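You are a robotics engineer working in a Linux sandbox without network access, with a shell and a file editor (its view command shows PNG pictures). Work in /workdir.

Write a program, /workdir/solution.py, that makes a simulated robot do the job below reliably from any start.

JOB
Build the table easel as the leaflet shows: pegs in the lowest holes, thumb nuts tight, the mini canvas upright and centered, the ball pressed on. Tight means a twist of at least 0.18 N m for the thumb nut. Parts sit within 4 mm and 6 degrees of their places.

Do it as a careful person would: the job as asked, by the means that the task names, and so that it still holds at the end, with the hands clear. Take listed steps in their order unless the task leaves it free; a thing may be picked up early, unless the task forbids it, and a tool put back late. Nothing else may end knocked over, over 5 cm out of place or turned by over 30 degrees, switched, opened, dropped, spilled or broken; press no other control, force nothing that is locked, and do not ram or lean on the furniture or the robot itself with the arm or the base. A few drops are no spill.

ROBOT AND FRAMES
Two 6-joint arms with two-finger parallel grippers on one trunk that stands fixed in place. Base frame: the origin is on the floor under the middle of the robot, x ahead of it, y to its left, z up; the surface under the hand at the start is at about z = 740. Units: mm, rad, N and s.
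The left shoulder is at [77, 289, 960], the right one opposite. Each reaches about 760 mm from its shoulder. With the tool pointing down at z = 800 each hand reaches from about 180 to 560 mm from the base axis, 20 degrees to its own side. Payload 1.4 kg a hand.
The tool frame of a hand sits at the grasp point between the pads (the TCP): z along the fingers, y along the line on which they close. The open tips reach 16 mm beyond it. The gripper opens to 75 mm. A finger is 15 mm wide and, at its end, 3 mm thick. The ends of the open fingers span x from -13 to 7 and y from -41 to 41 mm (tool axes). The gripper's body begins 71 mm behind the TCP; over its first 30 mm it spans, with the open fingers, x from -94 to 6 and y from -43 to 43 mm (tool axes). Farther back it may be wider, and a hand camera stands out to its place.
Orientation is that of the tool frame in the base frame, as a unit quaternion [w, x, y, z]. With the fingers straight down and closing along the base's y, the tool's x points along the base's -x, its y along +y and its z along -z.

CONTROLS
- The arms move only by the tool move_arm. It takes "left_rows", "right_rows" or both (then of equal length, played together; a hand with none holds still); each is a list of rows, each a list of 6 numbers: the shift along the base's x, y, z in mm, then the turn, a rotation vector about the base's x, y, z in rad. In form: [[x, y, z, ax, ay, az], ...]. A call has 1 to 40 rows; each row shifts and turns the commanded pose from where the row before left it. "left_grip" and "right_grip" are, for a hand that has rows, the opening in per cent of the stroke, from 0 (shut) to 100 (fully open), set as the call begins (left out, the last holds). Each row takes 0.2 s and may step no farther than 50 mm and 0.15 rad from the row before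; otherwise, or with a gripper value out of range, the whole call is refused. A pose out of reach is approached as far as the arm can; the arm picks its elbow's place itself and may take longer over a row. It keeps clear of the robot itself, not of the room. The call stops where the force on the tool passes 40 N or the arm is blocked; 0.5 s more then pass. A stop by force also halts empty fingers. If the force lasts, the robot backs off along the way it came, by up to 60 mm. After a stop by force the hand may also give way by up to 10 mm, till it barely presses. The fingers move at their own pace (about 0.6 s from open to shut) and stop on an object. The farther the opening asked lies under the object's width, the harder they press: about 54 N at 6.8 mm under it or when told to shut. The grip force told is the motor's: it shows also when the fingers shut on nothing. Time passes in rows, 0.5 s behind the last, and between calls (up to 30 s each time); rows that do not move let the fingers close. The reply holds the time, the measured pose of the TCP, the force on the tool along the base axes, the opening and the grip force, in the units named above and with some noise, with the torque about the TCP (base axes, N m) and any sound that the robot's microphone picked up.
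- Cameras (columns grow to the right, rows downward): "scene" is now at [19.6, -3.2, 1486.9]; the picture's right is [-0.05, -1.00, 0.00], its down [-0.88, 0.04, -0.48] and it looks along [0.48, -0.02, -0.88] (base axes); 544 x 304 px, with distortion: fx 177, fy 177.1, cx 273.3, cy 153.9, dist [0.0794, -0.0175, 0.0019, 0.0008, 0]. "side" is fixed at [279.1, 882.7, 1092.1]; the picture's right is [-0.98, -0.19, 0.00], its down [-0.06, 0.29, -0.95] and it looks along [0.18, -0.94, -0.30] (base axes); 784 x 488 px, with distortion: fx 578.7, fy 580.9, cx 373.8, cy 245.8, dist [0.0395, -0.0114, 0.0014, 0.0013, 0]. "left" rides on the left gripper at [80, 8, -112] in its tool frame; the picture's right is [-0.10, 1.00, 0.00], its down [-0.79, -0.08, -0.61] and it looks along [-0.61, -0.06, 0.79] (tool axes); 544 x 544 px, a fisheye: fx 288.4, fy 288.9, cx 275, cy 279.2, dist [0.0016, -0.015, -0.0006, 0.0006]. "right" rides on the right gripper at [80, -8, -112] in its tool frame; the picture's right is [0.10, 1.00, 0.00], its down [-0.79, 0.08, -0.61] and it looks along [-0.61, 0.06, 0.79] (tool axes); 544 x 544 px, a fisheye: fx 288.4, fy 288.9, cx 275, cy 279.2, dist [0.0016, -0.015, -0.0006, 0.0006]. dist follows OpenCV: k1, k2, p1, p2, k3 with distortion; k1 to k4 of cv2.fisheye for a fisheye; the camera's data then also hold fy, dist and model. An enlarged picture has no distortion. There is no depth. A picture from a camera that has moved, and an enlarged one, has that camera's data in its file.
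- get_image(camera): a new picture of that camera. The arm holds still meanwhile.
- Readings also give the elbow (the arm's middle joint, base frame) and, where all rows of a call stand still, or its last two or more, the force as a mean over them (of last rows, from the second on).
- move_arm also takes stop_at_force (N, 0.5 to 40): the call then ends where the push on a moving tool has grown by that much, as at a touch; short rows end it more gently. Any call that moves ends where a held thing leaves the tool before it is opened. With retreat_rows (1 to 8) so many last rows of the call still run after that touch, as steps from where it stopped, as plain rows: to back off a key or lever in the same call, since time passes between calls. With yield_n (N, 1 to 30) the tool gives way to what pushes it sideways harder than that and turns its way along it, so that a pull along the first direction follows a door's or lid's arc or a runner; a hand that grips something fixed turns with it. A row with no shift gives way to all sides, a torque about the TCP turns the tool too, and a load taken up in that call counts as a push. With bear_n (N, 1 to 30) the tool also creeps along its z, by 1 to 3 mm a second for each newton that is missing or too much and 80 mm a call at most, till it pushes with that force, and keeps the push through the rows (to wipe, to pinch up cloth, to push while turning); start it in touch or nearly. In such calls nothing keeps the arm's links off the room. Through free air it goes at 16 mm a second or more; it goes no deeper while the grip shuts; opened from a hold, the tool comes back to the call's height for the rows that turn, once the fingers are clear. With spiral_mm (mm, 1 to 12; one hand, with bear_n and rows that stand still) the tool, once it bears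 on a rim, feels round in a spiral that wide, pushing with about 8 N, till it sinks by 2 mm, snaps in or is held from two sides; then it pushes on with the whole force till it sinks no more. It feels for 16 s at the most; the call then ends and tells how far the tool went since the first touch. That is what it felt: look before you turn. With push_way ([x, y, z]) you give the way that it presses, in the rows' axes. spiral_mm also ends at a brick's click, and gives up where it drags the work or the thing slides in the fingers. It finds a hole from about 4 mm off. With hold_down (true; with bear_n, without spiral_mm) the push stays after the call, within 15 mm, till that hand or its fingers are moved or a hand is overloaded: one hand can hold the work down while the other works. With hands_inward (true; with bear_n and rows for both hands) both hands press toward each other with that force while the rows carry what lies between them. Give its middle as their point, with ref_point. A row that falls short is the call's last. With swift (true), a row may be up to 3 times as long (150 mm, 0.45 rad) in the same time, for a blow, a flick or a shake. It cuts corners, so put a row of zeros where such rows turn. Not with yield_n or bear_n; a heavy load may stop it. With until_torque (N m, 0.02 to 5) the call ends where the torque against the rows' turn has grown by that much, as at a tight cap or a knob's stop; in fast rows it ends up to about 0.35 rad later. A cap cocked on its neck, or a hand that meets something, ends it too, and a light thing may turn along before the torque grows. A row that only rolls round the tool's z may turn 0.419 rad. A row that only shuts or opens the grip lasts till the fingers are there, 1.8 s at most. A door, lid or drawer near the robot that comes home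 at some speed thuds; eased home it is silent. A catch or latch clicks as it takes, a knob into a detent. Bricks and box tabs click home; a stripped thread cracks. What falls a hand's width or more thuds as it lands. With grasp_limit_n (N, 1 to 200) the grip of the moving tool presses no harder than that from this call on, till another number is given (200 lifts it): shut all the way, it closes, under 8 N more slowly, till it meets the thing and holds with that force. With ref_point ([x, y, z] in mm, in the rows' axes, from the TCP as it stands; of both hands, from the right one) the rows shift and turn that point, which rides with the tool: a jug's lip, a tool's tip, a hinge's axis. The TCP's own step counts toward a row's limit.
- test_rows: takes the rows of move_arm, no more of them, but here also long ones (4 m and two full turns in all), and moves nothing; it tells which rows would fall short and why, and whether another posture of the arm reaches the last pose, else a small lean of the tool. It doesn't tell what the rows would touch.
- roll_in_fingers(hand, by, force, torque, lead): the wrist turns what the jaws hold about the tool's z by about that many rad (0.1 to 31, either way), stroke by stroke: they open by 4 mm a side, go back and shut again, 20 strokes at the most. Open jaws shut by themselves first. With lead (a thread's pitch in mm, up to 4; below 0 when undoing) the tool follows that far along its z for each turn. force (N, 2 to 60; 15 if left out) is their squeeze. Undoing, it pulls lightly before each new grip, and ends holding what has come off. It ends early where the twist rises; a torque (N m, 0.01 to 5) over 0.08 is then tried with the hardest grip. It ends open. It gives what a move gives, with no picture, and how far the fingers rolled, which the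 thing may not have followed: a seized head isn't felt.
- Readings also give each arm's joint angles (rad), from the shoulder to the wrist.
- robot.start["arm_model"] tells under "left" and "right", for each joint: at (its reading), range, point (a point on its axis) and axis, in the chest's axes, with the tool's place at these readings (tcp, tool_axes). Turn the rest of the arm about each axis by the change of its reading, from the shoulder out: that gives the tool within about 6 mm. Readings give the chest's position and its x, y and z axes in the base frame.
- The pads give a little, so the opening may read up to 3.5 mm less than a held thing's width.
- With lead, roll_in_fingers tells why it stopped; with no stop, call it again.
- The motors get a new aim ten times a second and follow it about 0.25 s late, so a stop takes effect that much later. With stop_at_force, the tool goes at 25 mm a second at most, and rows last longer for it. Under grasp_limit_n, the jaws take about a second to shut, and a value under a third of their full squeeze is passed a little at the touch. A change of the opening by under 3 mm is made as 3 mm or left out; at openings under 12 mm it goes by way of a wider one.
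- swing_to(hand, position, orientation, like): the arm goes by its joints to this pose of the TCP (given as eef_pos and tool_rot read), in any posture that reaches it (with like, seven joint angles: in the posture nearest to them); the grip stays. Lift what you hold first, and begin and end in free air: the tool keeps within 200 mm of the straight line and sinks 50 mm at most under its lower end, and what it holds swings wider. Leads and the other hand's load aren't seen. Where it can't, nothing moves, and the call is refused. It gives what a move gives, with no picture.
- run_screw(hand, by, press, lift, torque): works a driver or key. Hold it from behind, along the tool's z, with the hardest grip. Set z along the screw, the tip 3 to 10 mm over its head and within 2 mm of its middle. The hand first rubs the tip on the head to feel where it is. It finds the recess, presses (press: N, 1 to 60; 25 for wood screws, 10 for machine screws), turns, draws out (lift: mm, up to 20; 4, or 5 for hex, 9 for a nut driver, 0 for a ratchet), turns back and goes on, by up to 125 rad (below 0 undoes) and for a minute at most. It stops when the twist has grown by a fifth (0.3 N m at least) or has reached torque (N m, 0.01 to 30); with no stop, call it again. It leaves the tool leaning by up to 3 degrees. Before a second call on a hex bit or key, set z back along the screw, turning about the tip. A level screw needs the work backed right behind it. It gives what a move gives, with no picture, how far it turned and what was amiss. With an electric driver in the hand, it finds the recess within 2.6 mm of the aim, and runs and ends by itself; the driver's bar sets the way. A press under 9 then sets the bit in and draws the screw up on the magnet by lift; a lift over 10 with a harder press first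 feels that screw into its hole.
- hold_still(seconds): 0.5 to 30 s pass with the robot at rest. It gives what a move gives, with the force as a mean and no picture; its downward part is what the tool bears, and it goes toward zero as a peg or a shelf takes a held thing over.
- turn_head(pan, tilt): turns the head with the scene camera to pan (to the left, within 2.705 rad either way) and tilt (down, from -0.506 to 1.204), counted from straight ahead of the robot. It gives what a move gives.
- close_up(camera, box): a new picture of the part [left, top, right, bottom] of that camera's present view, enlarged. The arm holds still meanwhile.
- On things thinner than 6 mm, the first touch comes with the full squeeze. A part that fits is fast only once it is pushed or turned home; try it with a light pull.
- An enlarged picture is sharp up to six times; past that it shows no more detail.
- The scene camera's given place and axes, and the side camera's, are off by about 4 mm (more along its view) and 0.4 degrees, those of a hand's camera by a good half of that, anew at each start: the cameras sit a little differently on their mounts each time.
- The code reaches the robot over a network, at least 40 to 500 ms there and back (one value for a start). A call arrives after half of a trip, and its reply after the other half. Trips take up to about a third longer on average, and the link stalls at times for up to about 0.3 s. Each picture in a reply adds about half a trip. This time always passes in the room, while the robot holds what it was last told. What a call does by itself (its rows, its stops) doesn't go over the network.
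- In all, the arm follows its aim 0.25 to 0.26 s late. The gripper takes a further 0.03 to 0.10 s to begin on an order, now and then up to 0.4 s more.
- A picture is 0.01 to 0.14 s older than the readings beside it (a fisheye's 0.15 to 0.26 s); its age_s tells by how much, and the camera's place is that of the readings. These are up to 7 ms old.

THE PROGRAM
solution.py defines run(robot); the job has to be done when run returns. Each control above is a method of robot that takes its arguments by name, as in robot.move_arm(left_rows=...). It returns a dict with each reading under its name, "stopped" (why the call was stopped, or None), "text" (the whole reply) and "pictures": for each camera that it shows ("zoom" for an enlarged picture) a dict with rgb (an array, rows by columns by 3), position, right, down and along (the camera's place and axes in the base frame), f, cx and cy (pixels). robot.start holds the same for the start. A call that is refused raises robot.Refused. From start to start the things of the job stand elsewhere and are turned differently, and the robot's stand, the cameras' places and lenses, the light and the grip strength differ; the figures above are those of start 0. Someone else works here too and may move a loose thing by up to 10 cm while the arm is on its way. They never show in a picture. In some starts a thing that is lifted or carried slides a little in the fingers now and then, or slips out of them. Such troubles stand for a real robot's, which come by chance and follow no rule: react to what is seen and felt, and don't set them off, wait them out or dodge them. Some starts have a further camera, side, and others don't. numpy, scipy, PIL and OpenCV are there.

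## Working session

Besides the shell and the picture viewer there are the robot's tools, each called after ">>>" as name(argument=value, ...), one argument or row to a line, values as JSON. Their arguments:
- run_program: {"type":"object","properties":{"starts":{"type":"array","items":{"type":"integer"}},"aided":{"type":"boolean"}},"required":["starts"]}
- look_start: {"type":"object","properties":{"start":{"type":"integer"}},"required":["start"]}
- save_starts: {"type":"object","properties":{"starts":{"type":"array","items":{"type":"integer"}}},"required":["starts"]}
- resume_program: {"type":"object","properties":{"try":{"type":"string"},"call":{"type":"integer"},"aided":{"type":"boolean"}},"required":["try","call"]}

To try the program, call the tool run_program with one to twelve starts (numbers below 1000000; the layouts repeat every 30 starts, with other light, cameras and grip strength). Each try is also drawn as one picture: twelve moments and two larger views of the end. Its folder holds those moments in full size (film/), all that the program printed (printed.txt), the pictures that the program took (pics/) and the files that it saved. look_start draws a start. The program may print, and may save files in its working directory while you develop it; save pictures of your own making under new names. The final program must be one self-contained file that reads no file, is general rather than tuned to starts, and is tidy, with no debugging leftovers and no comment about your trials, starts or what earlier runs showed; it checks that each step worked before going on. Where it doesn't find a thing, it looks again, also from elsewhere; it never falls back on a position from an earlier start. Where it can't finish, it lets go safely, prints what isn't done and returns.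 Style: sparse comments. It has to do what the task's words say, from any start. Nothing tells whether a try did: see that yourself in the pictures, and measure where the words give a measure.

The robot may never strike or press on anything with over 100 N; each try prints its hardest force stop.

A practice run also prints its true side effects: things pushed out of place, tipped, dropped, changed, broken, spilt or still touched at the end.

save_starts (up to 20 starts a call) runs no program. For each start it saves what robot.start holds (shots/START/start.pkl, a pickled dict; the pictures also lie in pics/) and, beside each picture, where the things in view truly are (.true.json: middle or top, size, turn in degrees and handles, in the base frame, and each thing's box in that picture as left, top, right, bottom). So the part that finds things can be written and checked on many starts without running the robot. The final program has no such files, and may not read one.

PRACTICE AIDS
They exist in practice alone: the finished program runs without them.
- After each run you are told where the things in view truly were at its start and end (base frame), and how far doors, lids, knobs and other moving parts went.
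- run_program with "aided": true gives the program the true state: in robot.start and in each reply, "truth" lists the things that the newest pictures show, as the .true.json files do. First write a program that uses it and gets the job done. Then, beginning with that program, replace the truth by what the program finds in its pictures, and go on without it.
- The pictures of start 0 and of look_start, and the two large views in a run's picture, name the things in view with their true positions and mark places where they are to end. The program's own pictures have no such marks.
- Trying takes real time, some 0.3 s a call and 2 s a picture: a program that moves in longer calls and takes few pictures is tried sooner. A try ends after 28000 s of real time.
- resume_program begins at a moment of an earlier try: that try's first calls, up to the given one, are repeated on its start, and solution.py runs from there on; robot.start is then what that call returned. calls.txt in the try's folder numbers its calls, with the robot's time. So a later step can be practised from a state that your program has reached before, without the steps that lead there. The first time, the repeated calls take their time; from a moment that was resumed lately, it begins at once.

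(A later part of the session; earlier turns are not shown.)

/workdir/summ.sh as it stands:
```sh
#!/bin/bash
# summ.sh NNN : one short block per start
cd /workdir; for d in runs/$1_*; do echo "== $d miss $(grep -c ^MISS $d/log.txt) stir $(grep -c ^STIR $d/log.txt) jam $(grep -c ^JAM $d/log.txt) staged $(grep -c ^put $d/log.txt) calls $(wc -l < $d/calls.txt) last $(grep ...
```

```bash
cd /workdir && ./summ.sh 070 6
```

```text
== runs/070_start185 miss 0 stir 1 jam 9 staged 4 calls 849 last 15 ball 1403 181
278:TROUBLE the peg isn't where it was 
411:RESEAT rail left 0.1308996938995747 False
793:DONE 1403 181
VERDICT upright[-1,1,0] upright[0,1,0] peg[0,-1,0] peg[-1,-1,0] ledge[0,0,-1] rail[0,2,1] nut[-1,1,1] nut[0,1,1] mast[0,2,0] canvas[-1,3,-1] clamp[0,3,-1] ball[0,3,-1]
== runs/070_start186 miss 1 stir 4 jam 7 staged 5 calls 833 last 15 ball 1369 170
781:DONE 1369 170
VERDICT upright[0,1,0] upright[1,0,0] peg[1,-2,0] peg[1,-1,0] ledge[0,0,-1] rail[1,2,1] nut[0,1,1] nut[0,1,1] mast[2,2,0] canvas[0,3,-1] clamp[1,4,-1] ball[2,3,-1]
== runs/070_start187 miss 1 stir 2 jam 4 staged 4 calls 780 last 15 ball 1367 159
608:TROUBLE the clamp isn't where it was 
757:DONE 1367 159
VERDICT upright[0,1,0] upright[0,-1,0] peg[0,-2,0] peg[0,-3,-1] ledge[-1,-1,-1] rail[0,1,1] nut[0,0,1] nut[0,0,1] mast[0,2,0] canvas[-1,3,-1] clamp[0,3,-1] ball[0,3,-2]
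== runs/070_start188 miss 2 stir 2 jam 4 staged 4 calls 823 last 15 ball 1384 171
146:   # 83 move_arm stopped in row 26 (right hand): the held thing left the tool; the commanded pose is now t
147:TROUBLE the right arm was stopped: stopped in row 26 (right hand): the held thing left the tool; the comma
789:DONE 1384 171
VERDICT upright[1,1,0] upright[0,0,0] peg[0,-1,0] peg[-1,-2,-1] ledge[0,0,-1] rail[-1,1,1] nut[1,1,1] nut[0,0,1] mast[0,2,0] canvas[-2,4,-1] clamp[1,3,-1] ball[0,4,-2]
== runs/070_start189 miss 1 stir 3 jam 1 staged 5 calls 1159 last 8 mast 1170 114
606:TROUBLE the canvas is held badly 
614:TROUBLE the canvas is held badly 
622:TROUBLE the canvas is held badly 
639:   # 704 move_arm stopped in row 9 (right hand): the held thing left the tool; the commanded pose is now t
640:TROUBLE the canvas has slipped from the fingers 
791:TROUBLE the canvas can't be found 
VERDICT upright[0,1,0] upright[0,1,0] peg[0,-1,0] peg[0,-2,-1] ledge[0,0,-1] rail[1,3,0] nut[0,1,0] nut[0,2,0] mast[0,3,0] canvas[-221,300,-100] clamp[29,405,-157] ball[-253,-94,-286]
== runs/070_start190 miss 0 stir 1 jam 5 staged 2 calls 785 last 15 ball 1342 164
208:TROUBLE the peg isn't where it was 
276:   # 219 move_arm heard: thud stopped in row 33 (right hand): the held thing left the tool; the commanded 
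277:TROUBLE the right arm was stopped: stopped in row 33 (right hand): the held thing left the tool; the comma
773:DONE 1342 164
VERDICT upright[0,0,0] upright[0,0,0] peg[0,-3,-1] peg[0,-2,0] ledge[0,-1,-1] rail[0,1,1] nut[0,0,1] nut[0,0,1] mast[-1,2,0] canvas[-2,3,-1] clamp[-1,2,-1] ball[-1,2,-1]
== runs/070_start191 miss 5 stir 3 jam 1 staged 5 calls 857 last 15 ball 1447 189
572:TROUBLE the clamp isn't where it was 
661:TROUBLE the clamp doesn't go in 
822:DONE 1447 189
VERDICT upright[0,0,0] upright[0,0,0] peg[0,-2,0] peg[0,-1,0] ledge[0,0,-1] rail[-1,1,1] nut[0,0,1] nut[0,1,1] mast[0,2,0] canvas[1,3,-1] clamp[1,2,-1] ball[1,3,-1]
== runs/070_start192 miss 0 stir 2 jam 0 staged 4 calls 789 last 15 ball 1287 157
737:DONE 1287 157
VERDICT upright[0,0,0] upright[0,0,0] peg[0,-2,0] peg[0,-2,0] ledge[0,-1,-1] rail[0,1,1] nut[0,0,1] nut[0,0,1] mast[0,1,0] canvas[0,2,-1] clamp[0,2,-1] ball[0,3,-1]
== runs/070_start193 miss 0 stir 1 jam 6 staged 4 calls 777 last 15 ball 1269 145
292:TROUBLE the ledge isn't where it was 
746:DONE 1269 145
VERDICT upright[0,0,0] upright[1,0,0] peg[0,-2,-1] peg[0,-1,0] ledge[0,0,-1] rail[-1,1,1] nut[0,0,1] nut[0,0,1] mast[0,1,0] canvas[0,3,-1] clamp[0,2,-1] ball[0,3,-2]
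== runs/070_start194 miss 0 stir 0 jam 1 staged 3 calls 737 last 15 ball 1221 148
191:TROUBLE the upright isn't where it was 
733:DONE 1221 148
VERDICT upright[0,1,0] upright[0,1,0] peg[0,-1,0] peg[0,-1,0] ledge[0,0,-1] rail[-1,1,1] nut[0,0,1] nut[0,0,1] mast[0,2,0] canvas[0,2,-1] clamp[-1,3,-1] ball[-1,3,-1]
```

```bash
cd /workdir && sed -n 585,645p runs/070_start189/log.txt | cut -c1-220 | grep -v -e '^confirm' ; cat src/e_parts.py; cat src/m_site.py
```

```text
 sight [-0.25  1.47 20.18  0.72  0.04  0.04] at 24.0 [ 2.22  0.55 -1.34]
   watch mast 0.8 0.9 [('mast', 0.84), ('base', 0.0), ('upright', 0.94), ('upright', 0.77), ('peg', 0.0), ('peg', 0.0), ('ledge', 0.95), ('rail', 0.95), ('nut', 0.87), ('nut', 0.83)] [array([-0.65,  0.33,  0.86, -0.08,  
     shown 86
 sight [-0.4  -0.95 -0.9  -0.74 -0.22 -0.07] at 230 [-1.3 -1.1  1.8]
   rivals [-1.11  3.    6.    9.   12.  ] [1.25 0.92 0.82 0.77 0.79]
   watch mast 0.87 0.88 [('mast', 0.88), ('base', 0.9), ('upright', 0.94), ('upright', 0.95), ('peg', 0.0), ('peg', 0.0), ('ledge', 0.71), ('rail', 0.96), ('nut', 0.85), ('nut', 0.84)] [array([-0.42, -0.41,  0.19,  0.01,
     shown 87
 seated [-0.07 -0.01 -1.11 -0.65 -0.3   0.32]
SAVED 9 call 651
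CLOCK 8 mast 1170 114 [0,1,0] [0,1,0] [0,-1,0] [0,-2,-1] [0,0,-1] [1,2,1] [0,1,0] [0,1,0] [0,2,0]
DIRECT canvas left 3.21 [[0.5, 0.0, -0.87, 61.93], [0.0, -1.0, 0.0, 0.0], [-0.87, -0.0, -0.5, 137.0]]
look canvas 0.92 [1.2] [-4.75  0.79  0.    0.    0.    0.82] [ 0.47 -0.04 -0.01  0.07  0.01 -0.1 ]
look canvas 0.91 [1.3] [-1.61  0.62  0.    0.    0.    0.71] [ 0.47  0.16 -0.35 -0.   -0.01  0.01]
at grip [-0.86 -0.57  1.38  0.3   0.19 -0.21] None [ 1.75 -0.35  0.8 ]
UNRACK 0.0 [0. 0. 0. 0. 0. 0.] [0. 0. 0.]
shut 17.2 18 [ 0.87 -0.33  0.39]
hold canvas 0.86 [-2.58  0.03 -1.83  0.28 -3.17  0.4 ] 17.2
line up [0.01]
hold canvas 0.33 [ 1.73  0.03 -0.27  0.79 -4.43  0.44] 17.2
hold canvas 0.95 [ -2.81   0.19 -11.93  -0.23 -35.08   0.43] 17.2
line up [1000.]
TROUBLE the canvas is held badly 
SAVED t664 call 664
line up [1000.]
TROUBLE the canvas is held badly 
SAVED t671 call 671
line up [1000.]
TROUBLE the canvas is held badly 
SAVED t677 call 677
hold canvas 0.87 [1.29 0.24 0.07 0.08 3.25 0.27] 17.2
put None [0.42 0.63 2.87] [ 2.21 -3.26  7.32 -0.79 -0.79 -0.32]
stand 0.17341224563267746
DIRECT canvas right 1.6 [[0.79, 0.0, -0.61, 37.87], [0.0, -1.0, 0.0, 0.0], [-0.61, -0.0, -0.79, 139.35]]
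look canvas 0.94 [1.43] [ 1.64 -0.15  0.    0.    0.    0.05] [ 0.06  0.    0.2  -0.04  0.06  0.03]
look canvas 0.94 [1.42] [ 0.53 -0.1   0.    0.    0.    0.12] [-0.24 -0.05 -0.02 -0.06  0.11  0.05]
at grip [-0.09 -0.43 -0.19  0.1  -0.18 -0.18] None [-0.28  0.33  1.12]
UNRACK 0.0 [0. 0. 0. 0. 0. 0.] [0. 0. 0.]
shut 17.5 18 [-3.16 -1.7  -0.29]
   # 704 move_arm stopped in row 9 (right hand): the held thing left the tool; the commanded pose is now the measured one
TROUBLE the canvas has slipped from the fingers 
SAVED t704 call 704
stand 0.1735867174943573


# ---------------------------------------------------------------- the kit and the gripper

TABLE = 740.0
BEAM = shift(0, -22.67, 45) @ turn(EX, -10 * DEG)
SOCKET_X, SOCKET_DEPTH = 65.0, 24.0
LEDGE_HOLES, CLAMP_HOLE = 13.7, 13.0
BALL_RINGS = (-50.3, -25, 0, 30, 60, 88)


def eased_box(xs, ys, zs, c=0.8):
    corners = np.array([(x, y, z) for x in xs for y in ys for z in zs], float)
    return [p - np.sign(p - corners.mean(0)) * c * (1 - e) for p in corners for e in np.eye(3)]


def kit_shapes():
    base = Shape(WOOD).box((-105, 105), (-17, 17), (-30, 0), T=BEAM).slot(11.25, 6.25, BEAM)
    base.solid(eased_box((-83.3, 83.3), (57.7, 79.4), (5.5, 18.5)), smooth=0.5)
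    ledge = Shape(WOOD).box((-110, 110), (-0.8, 28), (0, 20)).box((-110, 110), (-28, -0.8), (0, 12))
    ledge.box((-110, 110), (-28, -22), (12, 19.6)).slot(11.9, 6.85, shift(0, LEDGE_HOLES, 20))
    rail = Shape(WOOD).box((-85, 85), (-14.5, 14.5), (0, 16)).slot(11.85, 6.7, shift(0, 0, 16))
    clamp = Shape(WOOD).box((-25, 25), (-29, 29), (7, 27)).slot(11.7, 6.6, shift(0, CLAMP_HOLE, 27))
    clamp.slot(11.7, 6.6, shift(0, CLAMP_HOLE, 7) @ turn(EX, math.pi))
    upright = Shape(WOOD).bar([(6.5, 6.5, 0), (8, 8, 3.1), (8, 8, 145), (6.8, 6.8, 148.4)], smooth=0.8)
    upright.lathe([(2.8, 148.4), (2.8, 176)], n=12, tint=STEEL)
    holder = Shape(BLUE).box((-110, 110), (-10, 10), (0, 6), seen=False)
    for k in (-1, 1):
        base.solid(eased_box((k * 83.3, k * 105), (-87.4, 87.4), (3.8, 20.6)), smooth=0.5)
        base.slot(8.25, 8.25, BEAM @ shift(k * SOCKET_X))
        ledge.slot(8.8, 8.8, shift(k * SOCKET_X, LEDGE_HOLES, 20))
        rail.slot(3.7, 3.7, shift(k * SOCKET_X, 0, 16))
        clamp.box((-25, 25), (k * 23.2, k * 29), (0, 7))
        holder.box((-110, 110), (k * 10, k * 35), (0, 30))
        for z in (42, 62, 82):
            upright.bore(3, shift(0, k * 8, z) @ turn(EX, -k * math.pi / 2))
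    mast = Shape(BROWN).bar([(8.1, 3.5, 0), (11, 6, 7), (11, 6, 245.8), (9.4, 4.4, 247.5)], smooth=0.8)
    mast.lathe([(3.9, 247.5), (3.9, 256)], n=16)
    peg = Shape(RED).lathe([(7, 0), (7, 13.2)]).lathe([(2.75, 13.2), (2.75, 35), (1.7, 38)], n=16)
    nut = Shape(BRASS).lathe([(12.7, 4.2), (12.7, 13.3), (12, 14)], n=24, smooth=0.8)
    nut.lathe([(7.7, 0), (7.7, 4.2)]).bore(3.2, shift(0, 0, 14))
    ball = Shape(RED).lathe([(13 * math.cos(a), 10 + 13 * math.sin(a)) for a in np.radians(BALL_RINGS)], n=24)
    ball.bore(4, turn(EX, math.pi))
    canvas = Shape(WHITE).box((-100, 100), (-8.9, 8.9), (0, 150)).box((-68.5, 68.5), (9, 9.05), (31.5, 118.5))
    for k, tint in ((-1, BLUE), (1, WOOD)):
        canvas.box((-100, 100), (k * 8.9, k * 9), (0, 150), tint=tint, seen=False)
        canvas.seam((-100, -6, 75 + k * 75), (100, -6, 75 + k * 75), k * EZ)
        canvas.seam((k * 100, -6, 0), (k * 100, -6, 150), k * EX)
        for z in (33, 117):
            canvas.seam((k * 100, -6, z), (k * 100, 8.9, z), k * EX)
    block = Shape(BLUE).box((-40, 40), (-20, 20), (0, 30))
    shapes = dict(base=base, upright=upright, peg=peg, ledge=ledge, rail=rail, nut=nut, mast=mast, canvas=canvas,
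                  clamp=clamp, ball=ball, holder=holder, block=block)
    return {name: s.done() for name, s in shapes.items()}


def finger_shape(gap, sides=(-1, 1), end=3):
    sections = [(15.95, -6, 0.3, 3.3), (-8.9, -25.4, 0.4, 7.55), (-41.5, -57.6, 3.4, 21.3), (-57, -98, 3.4, 24)]
    s = Shape(BLACK)
    for k in sides:
        for i in range(end):
            s.solid([(x, k * (gap / 2 + y), z) for z, rear, inner, outer in sections[i:i + 2]
                     for x in (rear, 5.7) for y in (inner, outer)], smooth=-1, seen=i < 2)
    return s.done()


def hand_cloud():
    """Balls that cover the gripper: centres, their shift per mm of opening, and radii."""
    body = Shape(BLACK).box((-90, 2), (-40, 40), (-83, -62)).box((-87, -77), (-7, 7), (-105, -83))
    body.lathe([(25, -185), (25, -83)], T=shift(-44)).box((-20, 80), (-5, 5), (-123, -121))
    body.box((79, 95), (-14, 14), (-126, -108))
    pieces = [(body.done().cloud(14), 0, 7)]
    for k in (-1, 1):
        whole = finger_shape(0, [k]).cloud(12)
        pieces += [(finger_shape(0, [k], 1).cloud(6), k, 0), (whole[whole[:, 2] < -12], k, 1.5)]
    return (np.vstack([p for p, _, _ in pieces]), np.concatenate([np.full(len(p), k / 2) for p, k, _ in pieces]),
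            np.concatenate([np.full(len(p), float(r)) for p, _, r in pieces]))


SHAPES = kit_shapes()
CLOUDS = {name: s.cloud(max(7.0, s.radius / 9)) for name, s in SHAPES.items()}
HAND_BODY = Shape(BLACK).box((-98, 7), (-45, 45), (-90, -57)).lathe([(31, -230), (31, -90)], n=8, T=shift(-44)).done()
HAND_POINTS, HAND_SLIDE, HAND_RADII = hand_cloud()


# ---------------------------------------------------------------- choosing where the easel is built

STAGING = 2.0
YARD = Shape(GREY).box((-125, 125), (-107, 107), (0, 60)).done()


def built_before(seat, T):
    """Stand-ins for the easel on a base at T as it is when the seat's turn comes."""
    return [Node(T, shape=SHAPES["base"])] + [Node(T @ BEAM @ s.poses[0], shape=SHAPES[s.kind])
                                              for s in SEATS[:SEATS.index(seat)]]


class Planner(Fastener):
    def menu(self, seat):
        """Runs of tool poses (base's axes) that seat a part clear of the easel, their openings, and costs by arm."""
        thing, on_table = self.of_kind(seat.kind)[-seat.side], shift(0, 0, TABLE)
        coming, shut, width, dislike = grips_for(thing, seat.kind == "canvas")
        taking = np.array([self.pick_costs(a, thing, coming, opening(coming, shut, width), dislike) for a in self.arms])
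        if seat.kind != "canvas":
            taking = np.minimum(taking, dislike + STAGING)
        runs, grip, which = seat.runs(shut, width)
        runs, gaps, cost = BEAM @ runs, np.minimum(75, width[grip] + 10), np.full((2, len(runs)), NEVER)
        for row, values in zip(cost, taking):
            np.minimum.at(row, which, values[:, None] + 0 * which)
        keep = np.flatnonzero((cost.min(0) < NEVER) & (runs[:, 0, 2, 2] < 0.3))
        keep = keep[np.argsort(cost.min(0)[keep] + self.rng.uniform(0, 2, len(keep)))[:600]]
        for gap in np.unique(gaps[keep]):
            k = keep[gaps[keep] == gap]
            clear = hand_gaps((on_table @ runs[k]).reshape(-1, 4, 4), gap, built_before(seat, on_table), 5)
            cost[:, k] += strain(clear.reshape(len(k), -1).min(1), 7, 1)
        keep = keep[cost.min(0)[keep] < NEVER][:220]
        return runs[keep], gaps[keep], cost[:, keep]

    def movables(self):
        return [t for t in self.things if t.kind in GRIPS and t.kind not in ("base", "canvas") and t.parent is None]

    def far_parts(self, bodies, cost):
        """The far parts that cost more than that to take from among the bodies."""
        return [t for t in self.movables() if self.distance(middle(t)) > 560 and self.taking_cost(t, bodies) > cost]

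    def clear(self, area):
        for thing in self.movables():
            if part_gaps(thing.kind, thing.world()[None], [area], False)[0] < 0:
                self.clear_away(thing)

    def hemmed_in(self, thing):
        """Whether the easel, once it has grown, would keep the hands from a part."""
        seat = [s for s in SEATS if s.kind == thing.kind][-1]
        later = self.taking_cost(thing, [t for t in self.things if t.kind != "base"] + built_before(seat, self.site))
        return later > 8 and later > self.taking_cost(thing) + 4

    def sites(self):
        """Poses of the base from which every part can be seated, and their costs."""
        grid = [(x, y, a) for x in np.arange(self.edge + 100, 560, 20) for y in np.arange(-200, 241, 25)
                for a in np.arange(24) * 15 * DEG]
        T = np.array([shift(x, y, TABLE) @ turn(EZ, a) for x, y, a in grid] + [self.base().world()])
        T = T[apply(T, CLOUDS["base"])[..., 0].min(1) > self.edge + 3]
        fixed = [t for t in self.things if t.kind in ("holder", "block", "canvas")] + self.fixtures
        cost = strain(part_gaps("base", T, fixed + [self.lane()], False), 40, 10)
        for thing in self.far_parts(self.things, 12):
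            inward = unit(min((self.shoulders() - middle(thing)) * (1, 1, 0), key=norm))
            track = [Node(moved(thing.world(), s * inward), shape=thing.shape) for s in (50, 100, 150)]
            cost += np.minimum(8, strain(part_gaps("base", T, track, False), 40, 10))
        for thing in self.movables():
            own = apply(np.linalg.inv(T), apply(thing.world(), CLOUDS[thing.kind][::3]))
            cost += 1.2 * (np.abs(own[..., :2]) < YARD.high[:2]).all(2).any(1)
        menus = {seat: self.menu(seat) for seat in SEATS}
        for seat in sorted(SEATS, key=lambda s: len(menus[s][0])):
            T, cost = T[cost < NEVER], cost[cost < NEVER]
            runs, _, extra = menus[seat]
            for k in batches(len(T), 100):
                ends = T[k, None, None] @ runs[:, [0, -1]]
                by_arm = [self.reach_cost(a, ends) + e for a, e in zip(self.arms, extra)]
                cost[k] += np.min(by_arm, (0, 2), initial=NEVER)
        best = np.argsort(cost)[:40]
        T, cost = T[best], cost[best]
        for i in np.flatnonzero(cost < NEVER):
            for seat, (runs, gaps, extra) in menus.items():
                free, hindered = [], []
                for arm, e in zip(self.arms, extra):
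                    plain = self.reach_cost(arm, T[i] @ runs) + e
                    k = np.argsort(plain)[:12]
                    poses = (T[i] @ runs[k]).reshape(-1, 4, 4)
                    limbs = Space(arm, None, built_before(seat, T[i]) + fixed, 0).limbs(arm.joints(poses)[0]) + 4
                    clear = np.minimum(limbs, hand_gaps(poses, gaps[k].max(), fixed + [PLATFORM], NEVER))
                    free.append(plain.min())
                    hindered.append((plain[k] + strain(clear.reshape(len(k), -1).min(1), 20, 4)).min())
                cost[i] += min(hindered) - min(free)
        return T[cost < NEVER], cost[cost < NEVER]

    def carry(self, thing, plan):
        if plan is None:
            raise Trouble(f"the {thing.kind} can't be moved")
        self.pick(thing, plan)
        self.put_down(plan.arm, plan.goal)

    def bring_near(self):
        """Drags in the parts that are too far away to be gripped, and tells whether there were any."""
        for count in range(6):
            plans = [(self.drag_plan(t), t) for t in self.far_parts([self.base()], 22)]
            plan, thing = min(plans, key=lambda p: p[0].cost, default=(None, None))
            if not plans or plan.cost >= NEVER:
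                break
            self.drag(thing, plan)
            self.survey()
        return count > 0

    def clear_away(self, thing):
        spots, crowding = self.spots(thing)
        near = norm(apply(spots, [thing.shape.centre])[:, 0, :2] - self.site[:2, 3], axis=1)
        cost = crowding + np.maximum(0, 260 - near) / 50
        best = np.argsort(cost)[:60]
        self.carry(thing, self.transfer_plan(thing, spots[best], cost[best]))

    def make_site(self):
        """Clears the place chosen for the easel, sets the base down there and leaves every part within reach."""
        if self.site is None:
            T, cost = self.sites()
            if not len(T):
                raise Trouble("there is no place to build the easel")
            self.site = T[np.argmin(cost - 1.5 * np.isclose(T, self.base().world()).all((1, 2)))]
            self.reserved = [Node(self.site, shape=YARD), self.lane()]
            log("SITE", self.site[:3, 3], yaw_of(self.site) / DEG, cost.min())
        self.clear(self.reserved[0])
        self.free_parts()
        self.move_base()
        self.bring_near()
        self.free_parts()

    def free_parts(self):
        for thing in self.movables():
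            if self.hemmed_in(thing):
                log("HEMMED", thing.kind)
                self.clear_away(thing)

    def move_base(self):
        base = self.base()
        for _ in range(4):
            d = gap_between(base.world(), self.site)
            if norm(d[:2]) < 14 and abs(d[5]) < 6 * DEG and unevenness("base", base.world()) < 4:
                return
            plan = self.transfer_plan(base, self.site[None], np.zeros(1))
            log("BASE", plan and (plan.arm.hand, plan.cost))
            if plan is None or plan.cost > 12:
                spots = np.array([moved(self.site @ turn(EZ, a * 20 * DEG), (x, y, 0)) for a in range(18)
                                  for x in (0, 40) for y in (-60, 0, 60)])
                spots = spots[apply(spots, CLOUDS["base"])[..., 0].min(1) > self.edge]
                cost = strain(part_gaps("base", spots, [t for t in self.things if t is not base], False), 25, 8)
                halfway = self.transfer_plan(base, spots, cost + np.abs(gap_between(spots, self.site)[:, 5]))
                log("HALFWAY", halfway and (halfway.arm.hand, halfway.cost))
                plan = halfway if plan is None or halfway and halfway.cost + 5 < plan.cost else plan
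            self.carry(base, plan)
            self.look_at(plan.arm, base, 10)
        raise Trouble("the base can't be brought to its place")
```

View /workdir/runs/070_start189/film.png

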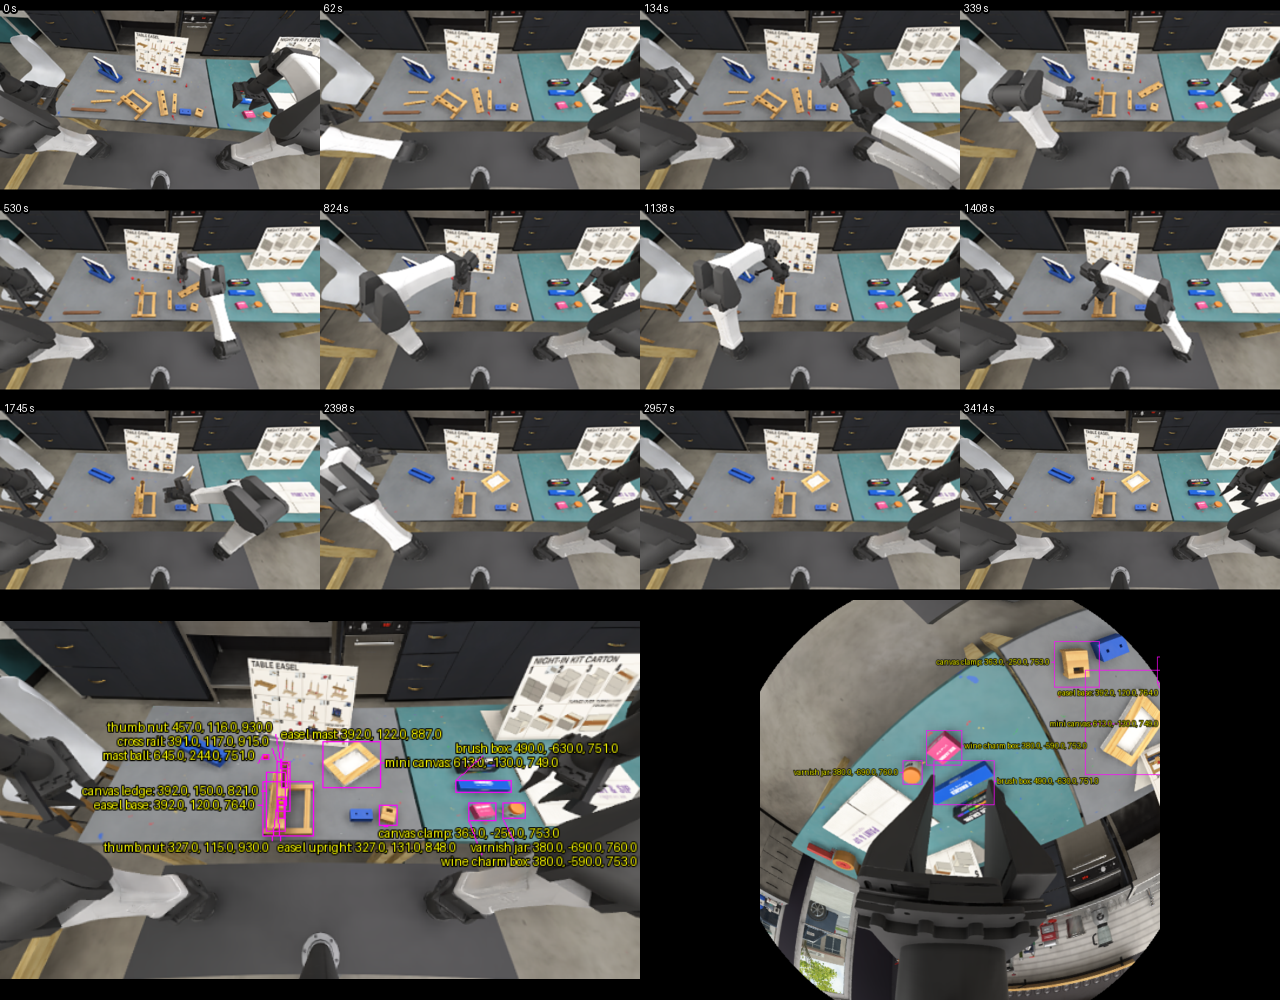

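```bash
cd /workdir && ls -d runs/*114* && grep -n -e 'left the tool' -e UNRACK -e '^VERDICT' runs/062_start114/log.txt | cut -c1-200; grep -l 'canvas has slipped' runs/*/log.txt; cat src/i_plot.py
```

```text
runs/061_start114
runs/062_start114
701:UNRACK 1.0 [-1.42 -1.08  6.57  6.66 -8.75 -0.  ] [-57.29 -43.62   0.  ]
705:   # 742 move_arm stopped in row 5 (left hand): the held thing left the tool; the commanded pose is now the measured one
706:TROUBLE the left arm was stopped: stopped in row 5 (left hand): the held thing left the tool; the commanded pose is now the measured one 
894:VERDICT upright[0,0,0] upright[-1,1,0] peg[-1,-2,-1] peg[0,-1,0] ledge[-1,0,-1] rail[-1,1,1] nut[0,0,1] nut[-1,2,1] mast[0,2,0] canvas[-362,35,-147] clamp[96,187,-195] ball[202,165,-240]
runs/070_start189/log.txt


# ---------------------------------------------------------------- finding things on the table

CELL, CORNER = 1.5, np.array([120.0, -620.0])
GROUND = np.dstack(np.meshgrid(CORNER[0] + CELL * np.arange(560), CORNER[1] + CELL * np.arange(940), TABLE,
                               indexing="ij")).astype(np.float32)
HUES = {WOOD: (8, 28), BRASS: (8, 29), BROWN: (28, 39), RED: (39, 62), BLUE: (-178, -145)}
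KIT = dict(base=1, ledge=1, rail=1, clamp=1, upright=2, mast=1, nut=2, ball=1, peg=2, block=1, canvas=1)

# The turns in which each part can rest on the table, the usual one first.
AS_IS, OVER, ON_BACK, ON_FRONT = (turn(EX, a * DEG) for a in (0, 180, -90, 90))
ON_SIDE = turn(EY, 90 * DEG)
RESTS = dict(upright=[ON_BACK, ON_SIDE], peg=[ON_BACK, AS_IS], ledge=[AS_IS, OVER, ON_BACK, ON_FRONT],
             rail=[AS_IS, ON_BACK], nut=[AS_IS, OVER, ON_BACK], mast=[ON_BACK, ON_SIDE],
             canvas=[AS_IS, ON_BACK, ON_FRONT], clamp=[AS_IS, OVER, ON_BACK, ON_FRONT, ON_SIDE, OVER @ ON_SIDE])


FLAT_SIDED = ("base", "upright", "ledge", "rail", "mast", "clamp")
BASE_FEET = 3.8


def on_table(kind, T):
    lowest = apply(T, SHAPES[kind].verts)[:, 2].min() - BASE_FEET * (kind == "base")
    return moved(T, (*-apply(T, SHAPES[kind].centre)[:2], TABLE - lowest))


def resting(kind):
    return [on_table(kind, R) for R in RESTS.get(kind, [AS_IS])]


def laid_flat(kind, T):
    """The nearest pose in which a part lies on the table."""
    if kind not in FLAT_SIDED:
        return T
    shape = SHAPES[kind]
    ups = T[:3, :3].T[shape.high - shape.low < 60]
    up = max([*ups, *-ups], key=lambda u: u[2])
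    level = pose(R=rot(np.cross(up, EZ) / np.sinc(math.acos(min(1, up[2])) / math.pi)))
    return moved(on_table(kind, level @ T), apply(T, shape.centre) * (1, 1, 0))


def unevenness(kind, T):
    return norm(apply(T - laid_flat(kind, T), SHAPES[kind].verts), axis=1).max()


def main_hulls(kind):
    shape = SHAPES[kind]
    return [hull for hull, tint in zip(shape.hulls, shape.tints) if tint == shape.tint]


def grown(mask, cells):
    return cv2.dilate(mask.astype(np.uint8), cv2.getStructuringElement(cv2.MORPH_ELLIPSE, (2 * cells + 1,) * 2)) > 0


def closed(mask, cells):
    return ~grown(~grown(mask, cells), cells)


class Plot:
    """Pictures from one camera position, laid flat on the table and sorted by colour."""

    def __init__(self, views):
        self.views, self.eye = views, views[0].node.world()[:3, 3]
        rgb, self.unknown = np.zeros(GROUND.shape, np.float32), np.ones(GROUND.shape[:2], bool)
        for view in views:
            own = apply(inv(view.node.world()), GROUND.reshape(-1, 3)).reshape(GROUND.shape)
            uv = view.pixels(own).astype(np.float32)
            inside = ((uv > 0) & (uv < (view.w - 1, view.h - 1))).all(2) & (own[..., 2] > 0.3 * norm(own, axis=2))
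            rgb[inside] = cv2.remap(view.smooth, uv, None, cv2.INTER_LINEAR)[inside]
            self.unknown &= ~inside
        red, green, blue = rgb.transpose(2, 0, 1)
        # Bright wood burns out in red.
        rgb[..., 0] = np.where(red > 235, np.maximum(red, 1.65 * green - 0.65 * blue), red)
        middle = ~self.unknown & (np.abs(GROUND[..., 0] - 470) < 160) & (np.abs(GROUND[..., 1] - 100) < 500)
        dull = rgb[middle & (np.ptp(rgb, axis=2) < 0.25 * rgb.max(2)) & (rgb.max(2) > 50)]
        table = np.median(dull, 0) if len(dull) else 120
        rgb = cv2.GaussianBlur(rgb, (3, 3), 0.6) / table
        a, b = ((rgb[..., 0] - rgb[..., k]) / (rgb.sum(2) + 0.2) for k in (2, 1))
        vivid, hue, light = np.hypot(a, b), np.arctan2(b, a) / DEG, rgb.mean(2)
        self.tinted = {t: (vivid > 0.11) & (hue > low) & (hue < high) for t, (low, high) in HUES.items()}
        self.tinted[WHITE] = (vivid < 0.11) & (light > min(1.33, 236 / np.mean(table)))
        self.tinted[BLACK] = light < 0.33
        self.grey = (vivid < 0.045) & (light > 0.78) & (light < 1.25)

    def cells(self, points):
        """Where points show on the plot, as column and row."""
        scale = (self.eye[2] - TABLE) / np.maximum(self.eye[2] - points[..., 2:], 20)
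        return ((self.eye[:2] + (points[..., :2] - self.eye[:2]) * scale - CORNER) / CELL)[..., ::-1]

    def outline(self, hulls, T, size=GROUND.shape[:2], origin=0, step=1):
        mask = np.zeros(size, np.uint8)
        for hull in hulls:
            corners = ((self.cells(apply(T, hull)) - origin) / step * 8).round().astype(np.int32)
            cv2.fillConvexPoly(mask, cv2.convexHull(corners), 1, shift=3)
        return mask > 0

    def cover(self, body, margin=2):
        self.unknown |= grown(self.outline(body.shape.hulls, body.world()), margin)

    def table_limits(self):
        """The x of the table's near edge, and the y of its right and left edges."""
        def run_end(share, start, way):
            bare = np.r_[share[start::way], 0] > 0.12
            return start + way * bare.argmin()

        near = run_end(self.grey[:, 180:720].mean(1), 230, -1)
        across = self.grey[near + 6:near + 260].mean(0)
        return CORNER[0] + CELL * near, *(CORNER[1] + CELL * run_end(across, 420, way) for way in (-1, 1))

    def leaflet(self):
        """A wedge behind the lower edge of the large white sheet."""
        white = closed(self.tinted[WHITE] & ~self.unknown, 2)
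        _, labels, stats, _ = cv2.connectedComponentsWithStats(white.astype(np.uint8))
        if len(stats) < 2 or stats[1:, 4].max() < 2500:
            return None
        hull = cv2.convexHull(np.argwhere(labels == 1 + stats[1:, 4].argmax()).astype(np.int32))
        corners = CORNER + CELL * cv2.approxPolyDP(hull, 6, True)[:, 0]
        a, b = max(zip(corners, np.roll(corners, 1, 0)), key=lambda e: abs(e[0] - e[1])[1] - 0.8 * (e[0] + e[1])[0])
        along = unit(np.r_[b - a, 0])
        back = np.cross(along, EZ) * np.sign(along[1])
        ends = [np.r_[p, TABLE] + along * k for p, k in ((a, -12), (b, 12))]
        return Node(np.eye(4), shape=Shape(WHITE).solid([p + back * d + EZ * z for p in ends
                                                         for d, z in ((-3, 0), (135, 275), (230, 0))]).done())

    def votes(self, patch):
        """What each cell says for or against a part of the patch's colour being there."""
        return np.where(self.unknown, 0, np.where(patch, 1, np.where(self.tinted[BLACK], 0.3, -1))).astype(np.float32)

    def matches(self, hulls, rest, patch):
        """Poses in which the hulls' outline agrees with the patch, with scores of up to 1, the best first."""
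        patch = closed(patch & ~self.unknown, 2)
        points = np.vstack(hulls)
        centre = (points.min(0) + points.max(0)) / 2
        radius, height = norm(points - centre, axis=1).max(), apply(rest, centre)[2]
        rest = moved(rest, -apply(rest, centre) * (1, 1, 0))
        step, found = 2 if radius > 60 else 1, []
        layers = [cv2.blur(m, (step, step))[::step, ::step] for m in (self.votes(patch), np.float32(patch))]
        area = self.outline(hulls, shift(450) @ rest).sum()
        _, _, stats, middles = cv2.connectedComponentsWithStats(patch.astype(np.uint8))
        blobs = np.flatnonzero(stats[1:, 4] > 0.3 * area) + 1
        for i in sorted(blobs, key=lambda i: abs(math.log(stats[i, 4] / area)))[:5]:
            xy = self.eye[:2] + (CORNER + CELL * middles[i, ::-1] - self.eye[:2]) * (self.eye[2] - height) / (
                self.eye[2] - TABLE)
            for yaw in np.linspace(0, 2 * math.pi, int(np.clip(radius / 4, 6, 30)) * 4, endpoint=False):
                found.append(self._slide(hulls, shift(*xy) @ turn(EZ, yaw) @ rest, height, layers, stats[i], step))
            if max(score for score, _ in found) > 0.8:
                break
        return sorted(found, key=lambda f: -f[0])

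    def _slide(self, hulls, T, height, layers, stats, step):
        """Slides one outline over one blob."""
        spread = self.cells(apply(T, np.vstack(hulls))) / step
        origin = np.floor(spread.min(0)) - 4
        size = np.minimum(np.ceil(spread.max(0)) + 5 - origin, 500).astype(int)
        body = self.outline(hulls, T, size[::-1], origin * step, step)
        ring = grown(body, 4 // step + 1) & ~grown(body, 1)
        spare = np.maximum(size - stats[2:4] // step, 0) + 3
        low, span = stats[:2] // step - spare, stats[2:4] // step + 2 * spare
        window = np.float32([[1, 0, -low[0]], [0, 1, -low[1]]])
        inside, around = (cv2.matchTemplate(cv2.warpAffine(layer, window, tuple(span)), np.float32(m), cv2.TM_CCORR)
                          / max(1, m.sum()) for layer, m in zip(layers, (body, ring)))
        _, score, _, at = cv2.minMaxLoc(inside - 0.8 * around)
        d = (low + at - origin)[::-1] * step * CELL * (self.eye[2] - height) / (self.eye[2] - TABLE)
        return score, moved(T, (*d, 0))

    def find(self, kind, others, least):
        """The best likeness of a part among the patches that nothing explains yet, checked against the edges."""
        shape, tried = SHAPES[kind], []
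        patch = self.tinted[shape.tint] | (self.tinted[BLUE] | self.tinted[BLACK]) * (kind == "canvas")
        for i, rest in enumerate(resting(kind)):
            found, poses = self.matches(main_hulls(kind), rest, patch), []
            for score, T in found:
                likely = score > max(0.35, found[0][0] - 0.15)
                if likely and len(poses) < 4 and not any(alike(kind, T, P) for P in poses):
                    poses.append(T)
                    thing = new_thing(kind, T, 3, 350 / shape.radius)
                    Fit(self.views, [thing], others, 9, 1)
                    fit = Fit(self.views, [thing], others, 4, 2)
                    log("   try", kind, i, round(score, 2), T[:2, 3], round(yaw_of(T) / DEG), round(fit.likeness(thing), 2))
                    if fit.quality(thing) > 0.5:
                        tried.append((fit.likeness(thing) + score / 2 + 0.06 * (i == 0), thing))
        merit, thing = max(tried, key=lambda t: t[0], default=(0, None))
        log("   merit", kind, merit)
        return new_thing(kind, thing.world(), 4, 0.7) if merit > least else None

    def share(self, body, mask):
        """How much of the body's outline is in the mask."""
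        return mask[self.outline(body.shape.hulls, body.world())].mean()


def fillings(plots, kind, around, rng):
    """Poses near a point, at any slant, in which a part best fills the patches of its colour in all the plots."""
    def scores(turns, places, blur):
        points = cloud @ turns.as_matrix().transpose(0, 2, 1)
        places[:, 2] = np.maximum(places[:, 2], TABLE - points[..., 2].min(1))
        points += places[:, None]
        votes = [ndimage.map_coordinates(cv2.GaussianBlur(layer, (0, 0), blur / CELL), plot.cells(points).T[::-1],
                                         order=0) for plot, layer in zip(plots, layers)]
        return np.mean(votes, (0, 1)) - (points[..., 2].min(1) - TABLE) / 400

    corners = np.vstack(main_hulls(kind))
    centre, half = (corners.max(0) + corners.min(0)) / 2, np.ptp(corners, axis=0) / 2
    cloud = rng.permutation([p for p in CLOUDS[kind] - centre if (np.abs(p) < half + 0.1).all()])[:120]
    levers = np.sqrt(half @ half - half ** 2)
    layers = [plot.votes(closed(plot.tinted[SHAPES[kind].tint] & ~plot.unknown, 2)) for plot in plots]
    turns, places = Rotation.random(12000, rng), around * (1, 1, 0) + rng.normal(size=(12000, 3)) * 30
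    for spread in np.geomspace(10, 0.6, 18):
        best = np.repeat(np.argsort(-scores(turns, places, 0.7 * spread + 0.5))[:100], 20)
        noise = rng.normal(size=(2, len(best), 3)) * spread * rng.uniform(0, 1, (len(best), 1))
        turns, places = turns[best] * Rotation.from_rotvec(noise[0] / levers), places[best] + noise[1]
    turns, places = turns[0] * Rotation.create_group("O"), np.tile(places[0], (24, 1))
    likely = np.argsort(-scores(turns, places.copy(), 2))[:24 if kind == "clamp" else 8]
    return [pose(places[i], turns[i].as_matrix()) @ shift(*-centre) for i in likely], levers


def alike(kind, A, B):
    """Whether two poses of a part differ by little, or only by a turn that leaves it the same."""
    if norm(apply(A, SHAPES[kind].centre) - apply(B, SHAPES[kind].centre)) > 12:
        return False
    same = (A[:3, :3] * B[:3, :3]).sum(0)
    same[0] = abs(same[0]) if kind in ("rail", "block", "upright", "mast") else same[0]
    return same[2] > 0.85 and (kind in ("peg", "nut", "ball") or same[0] > 0.85)
```

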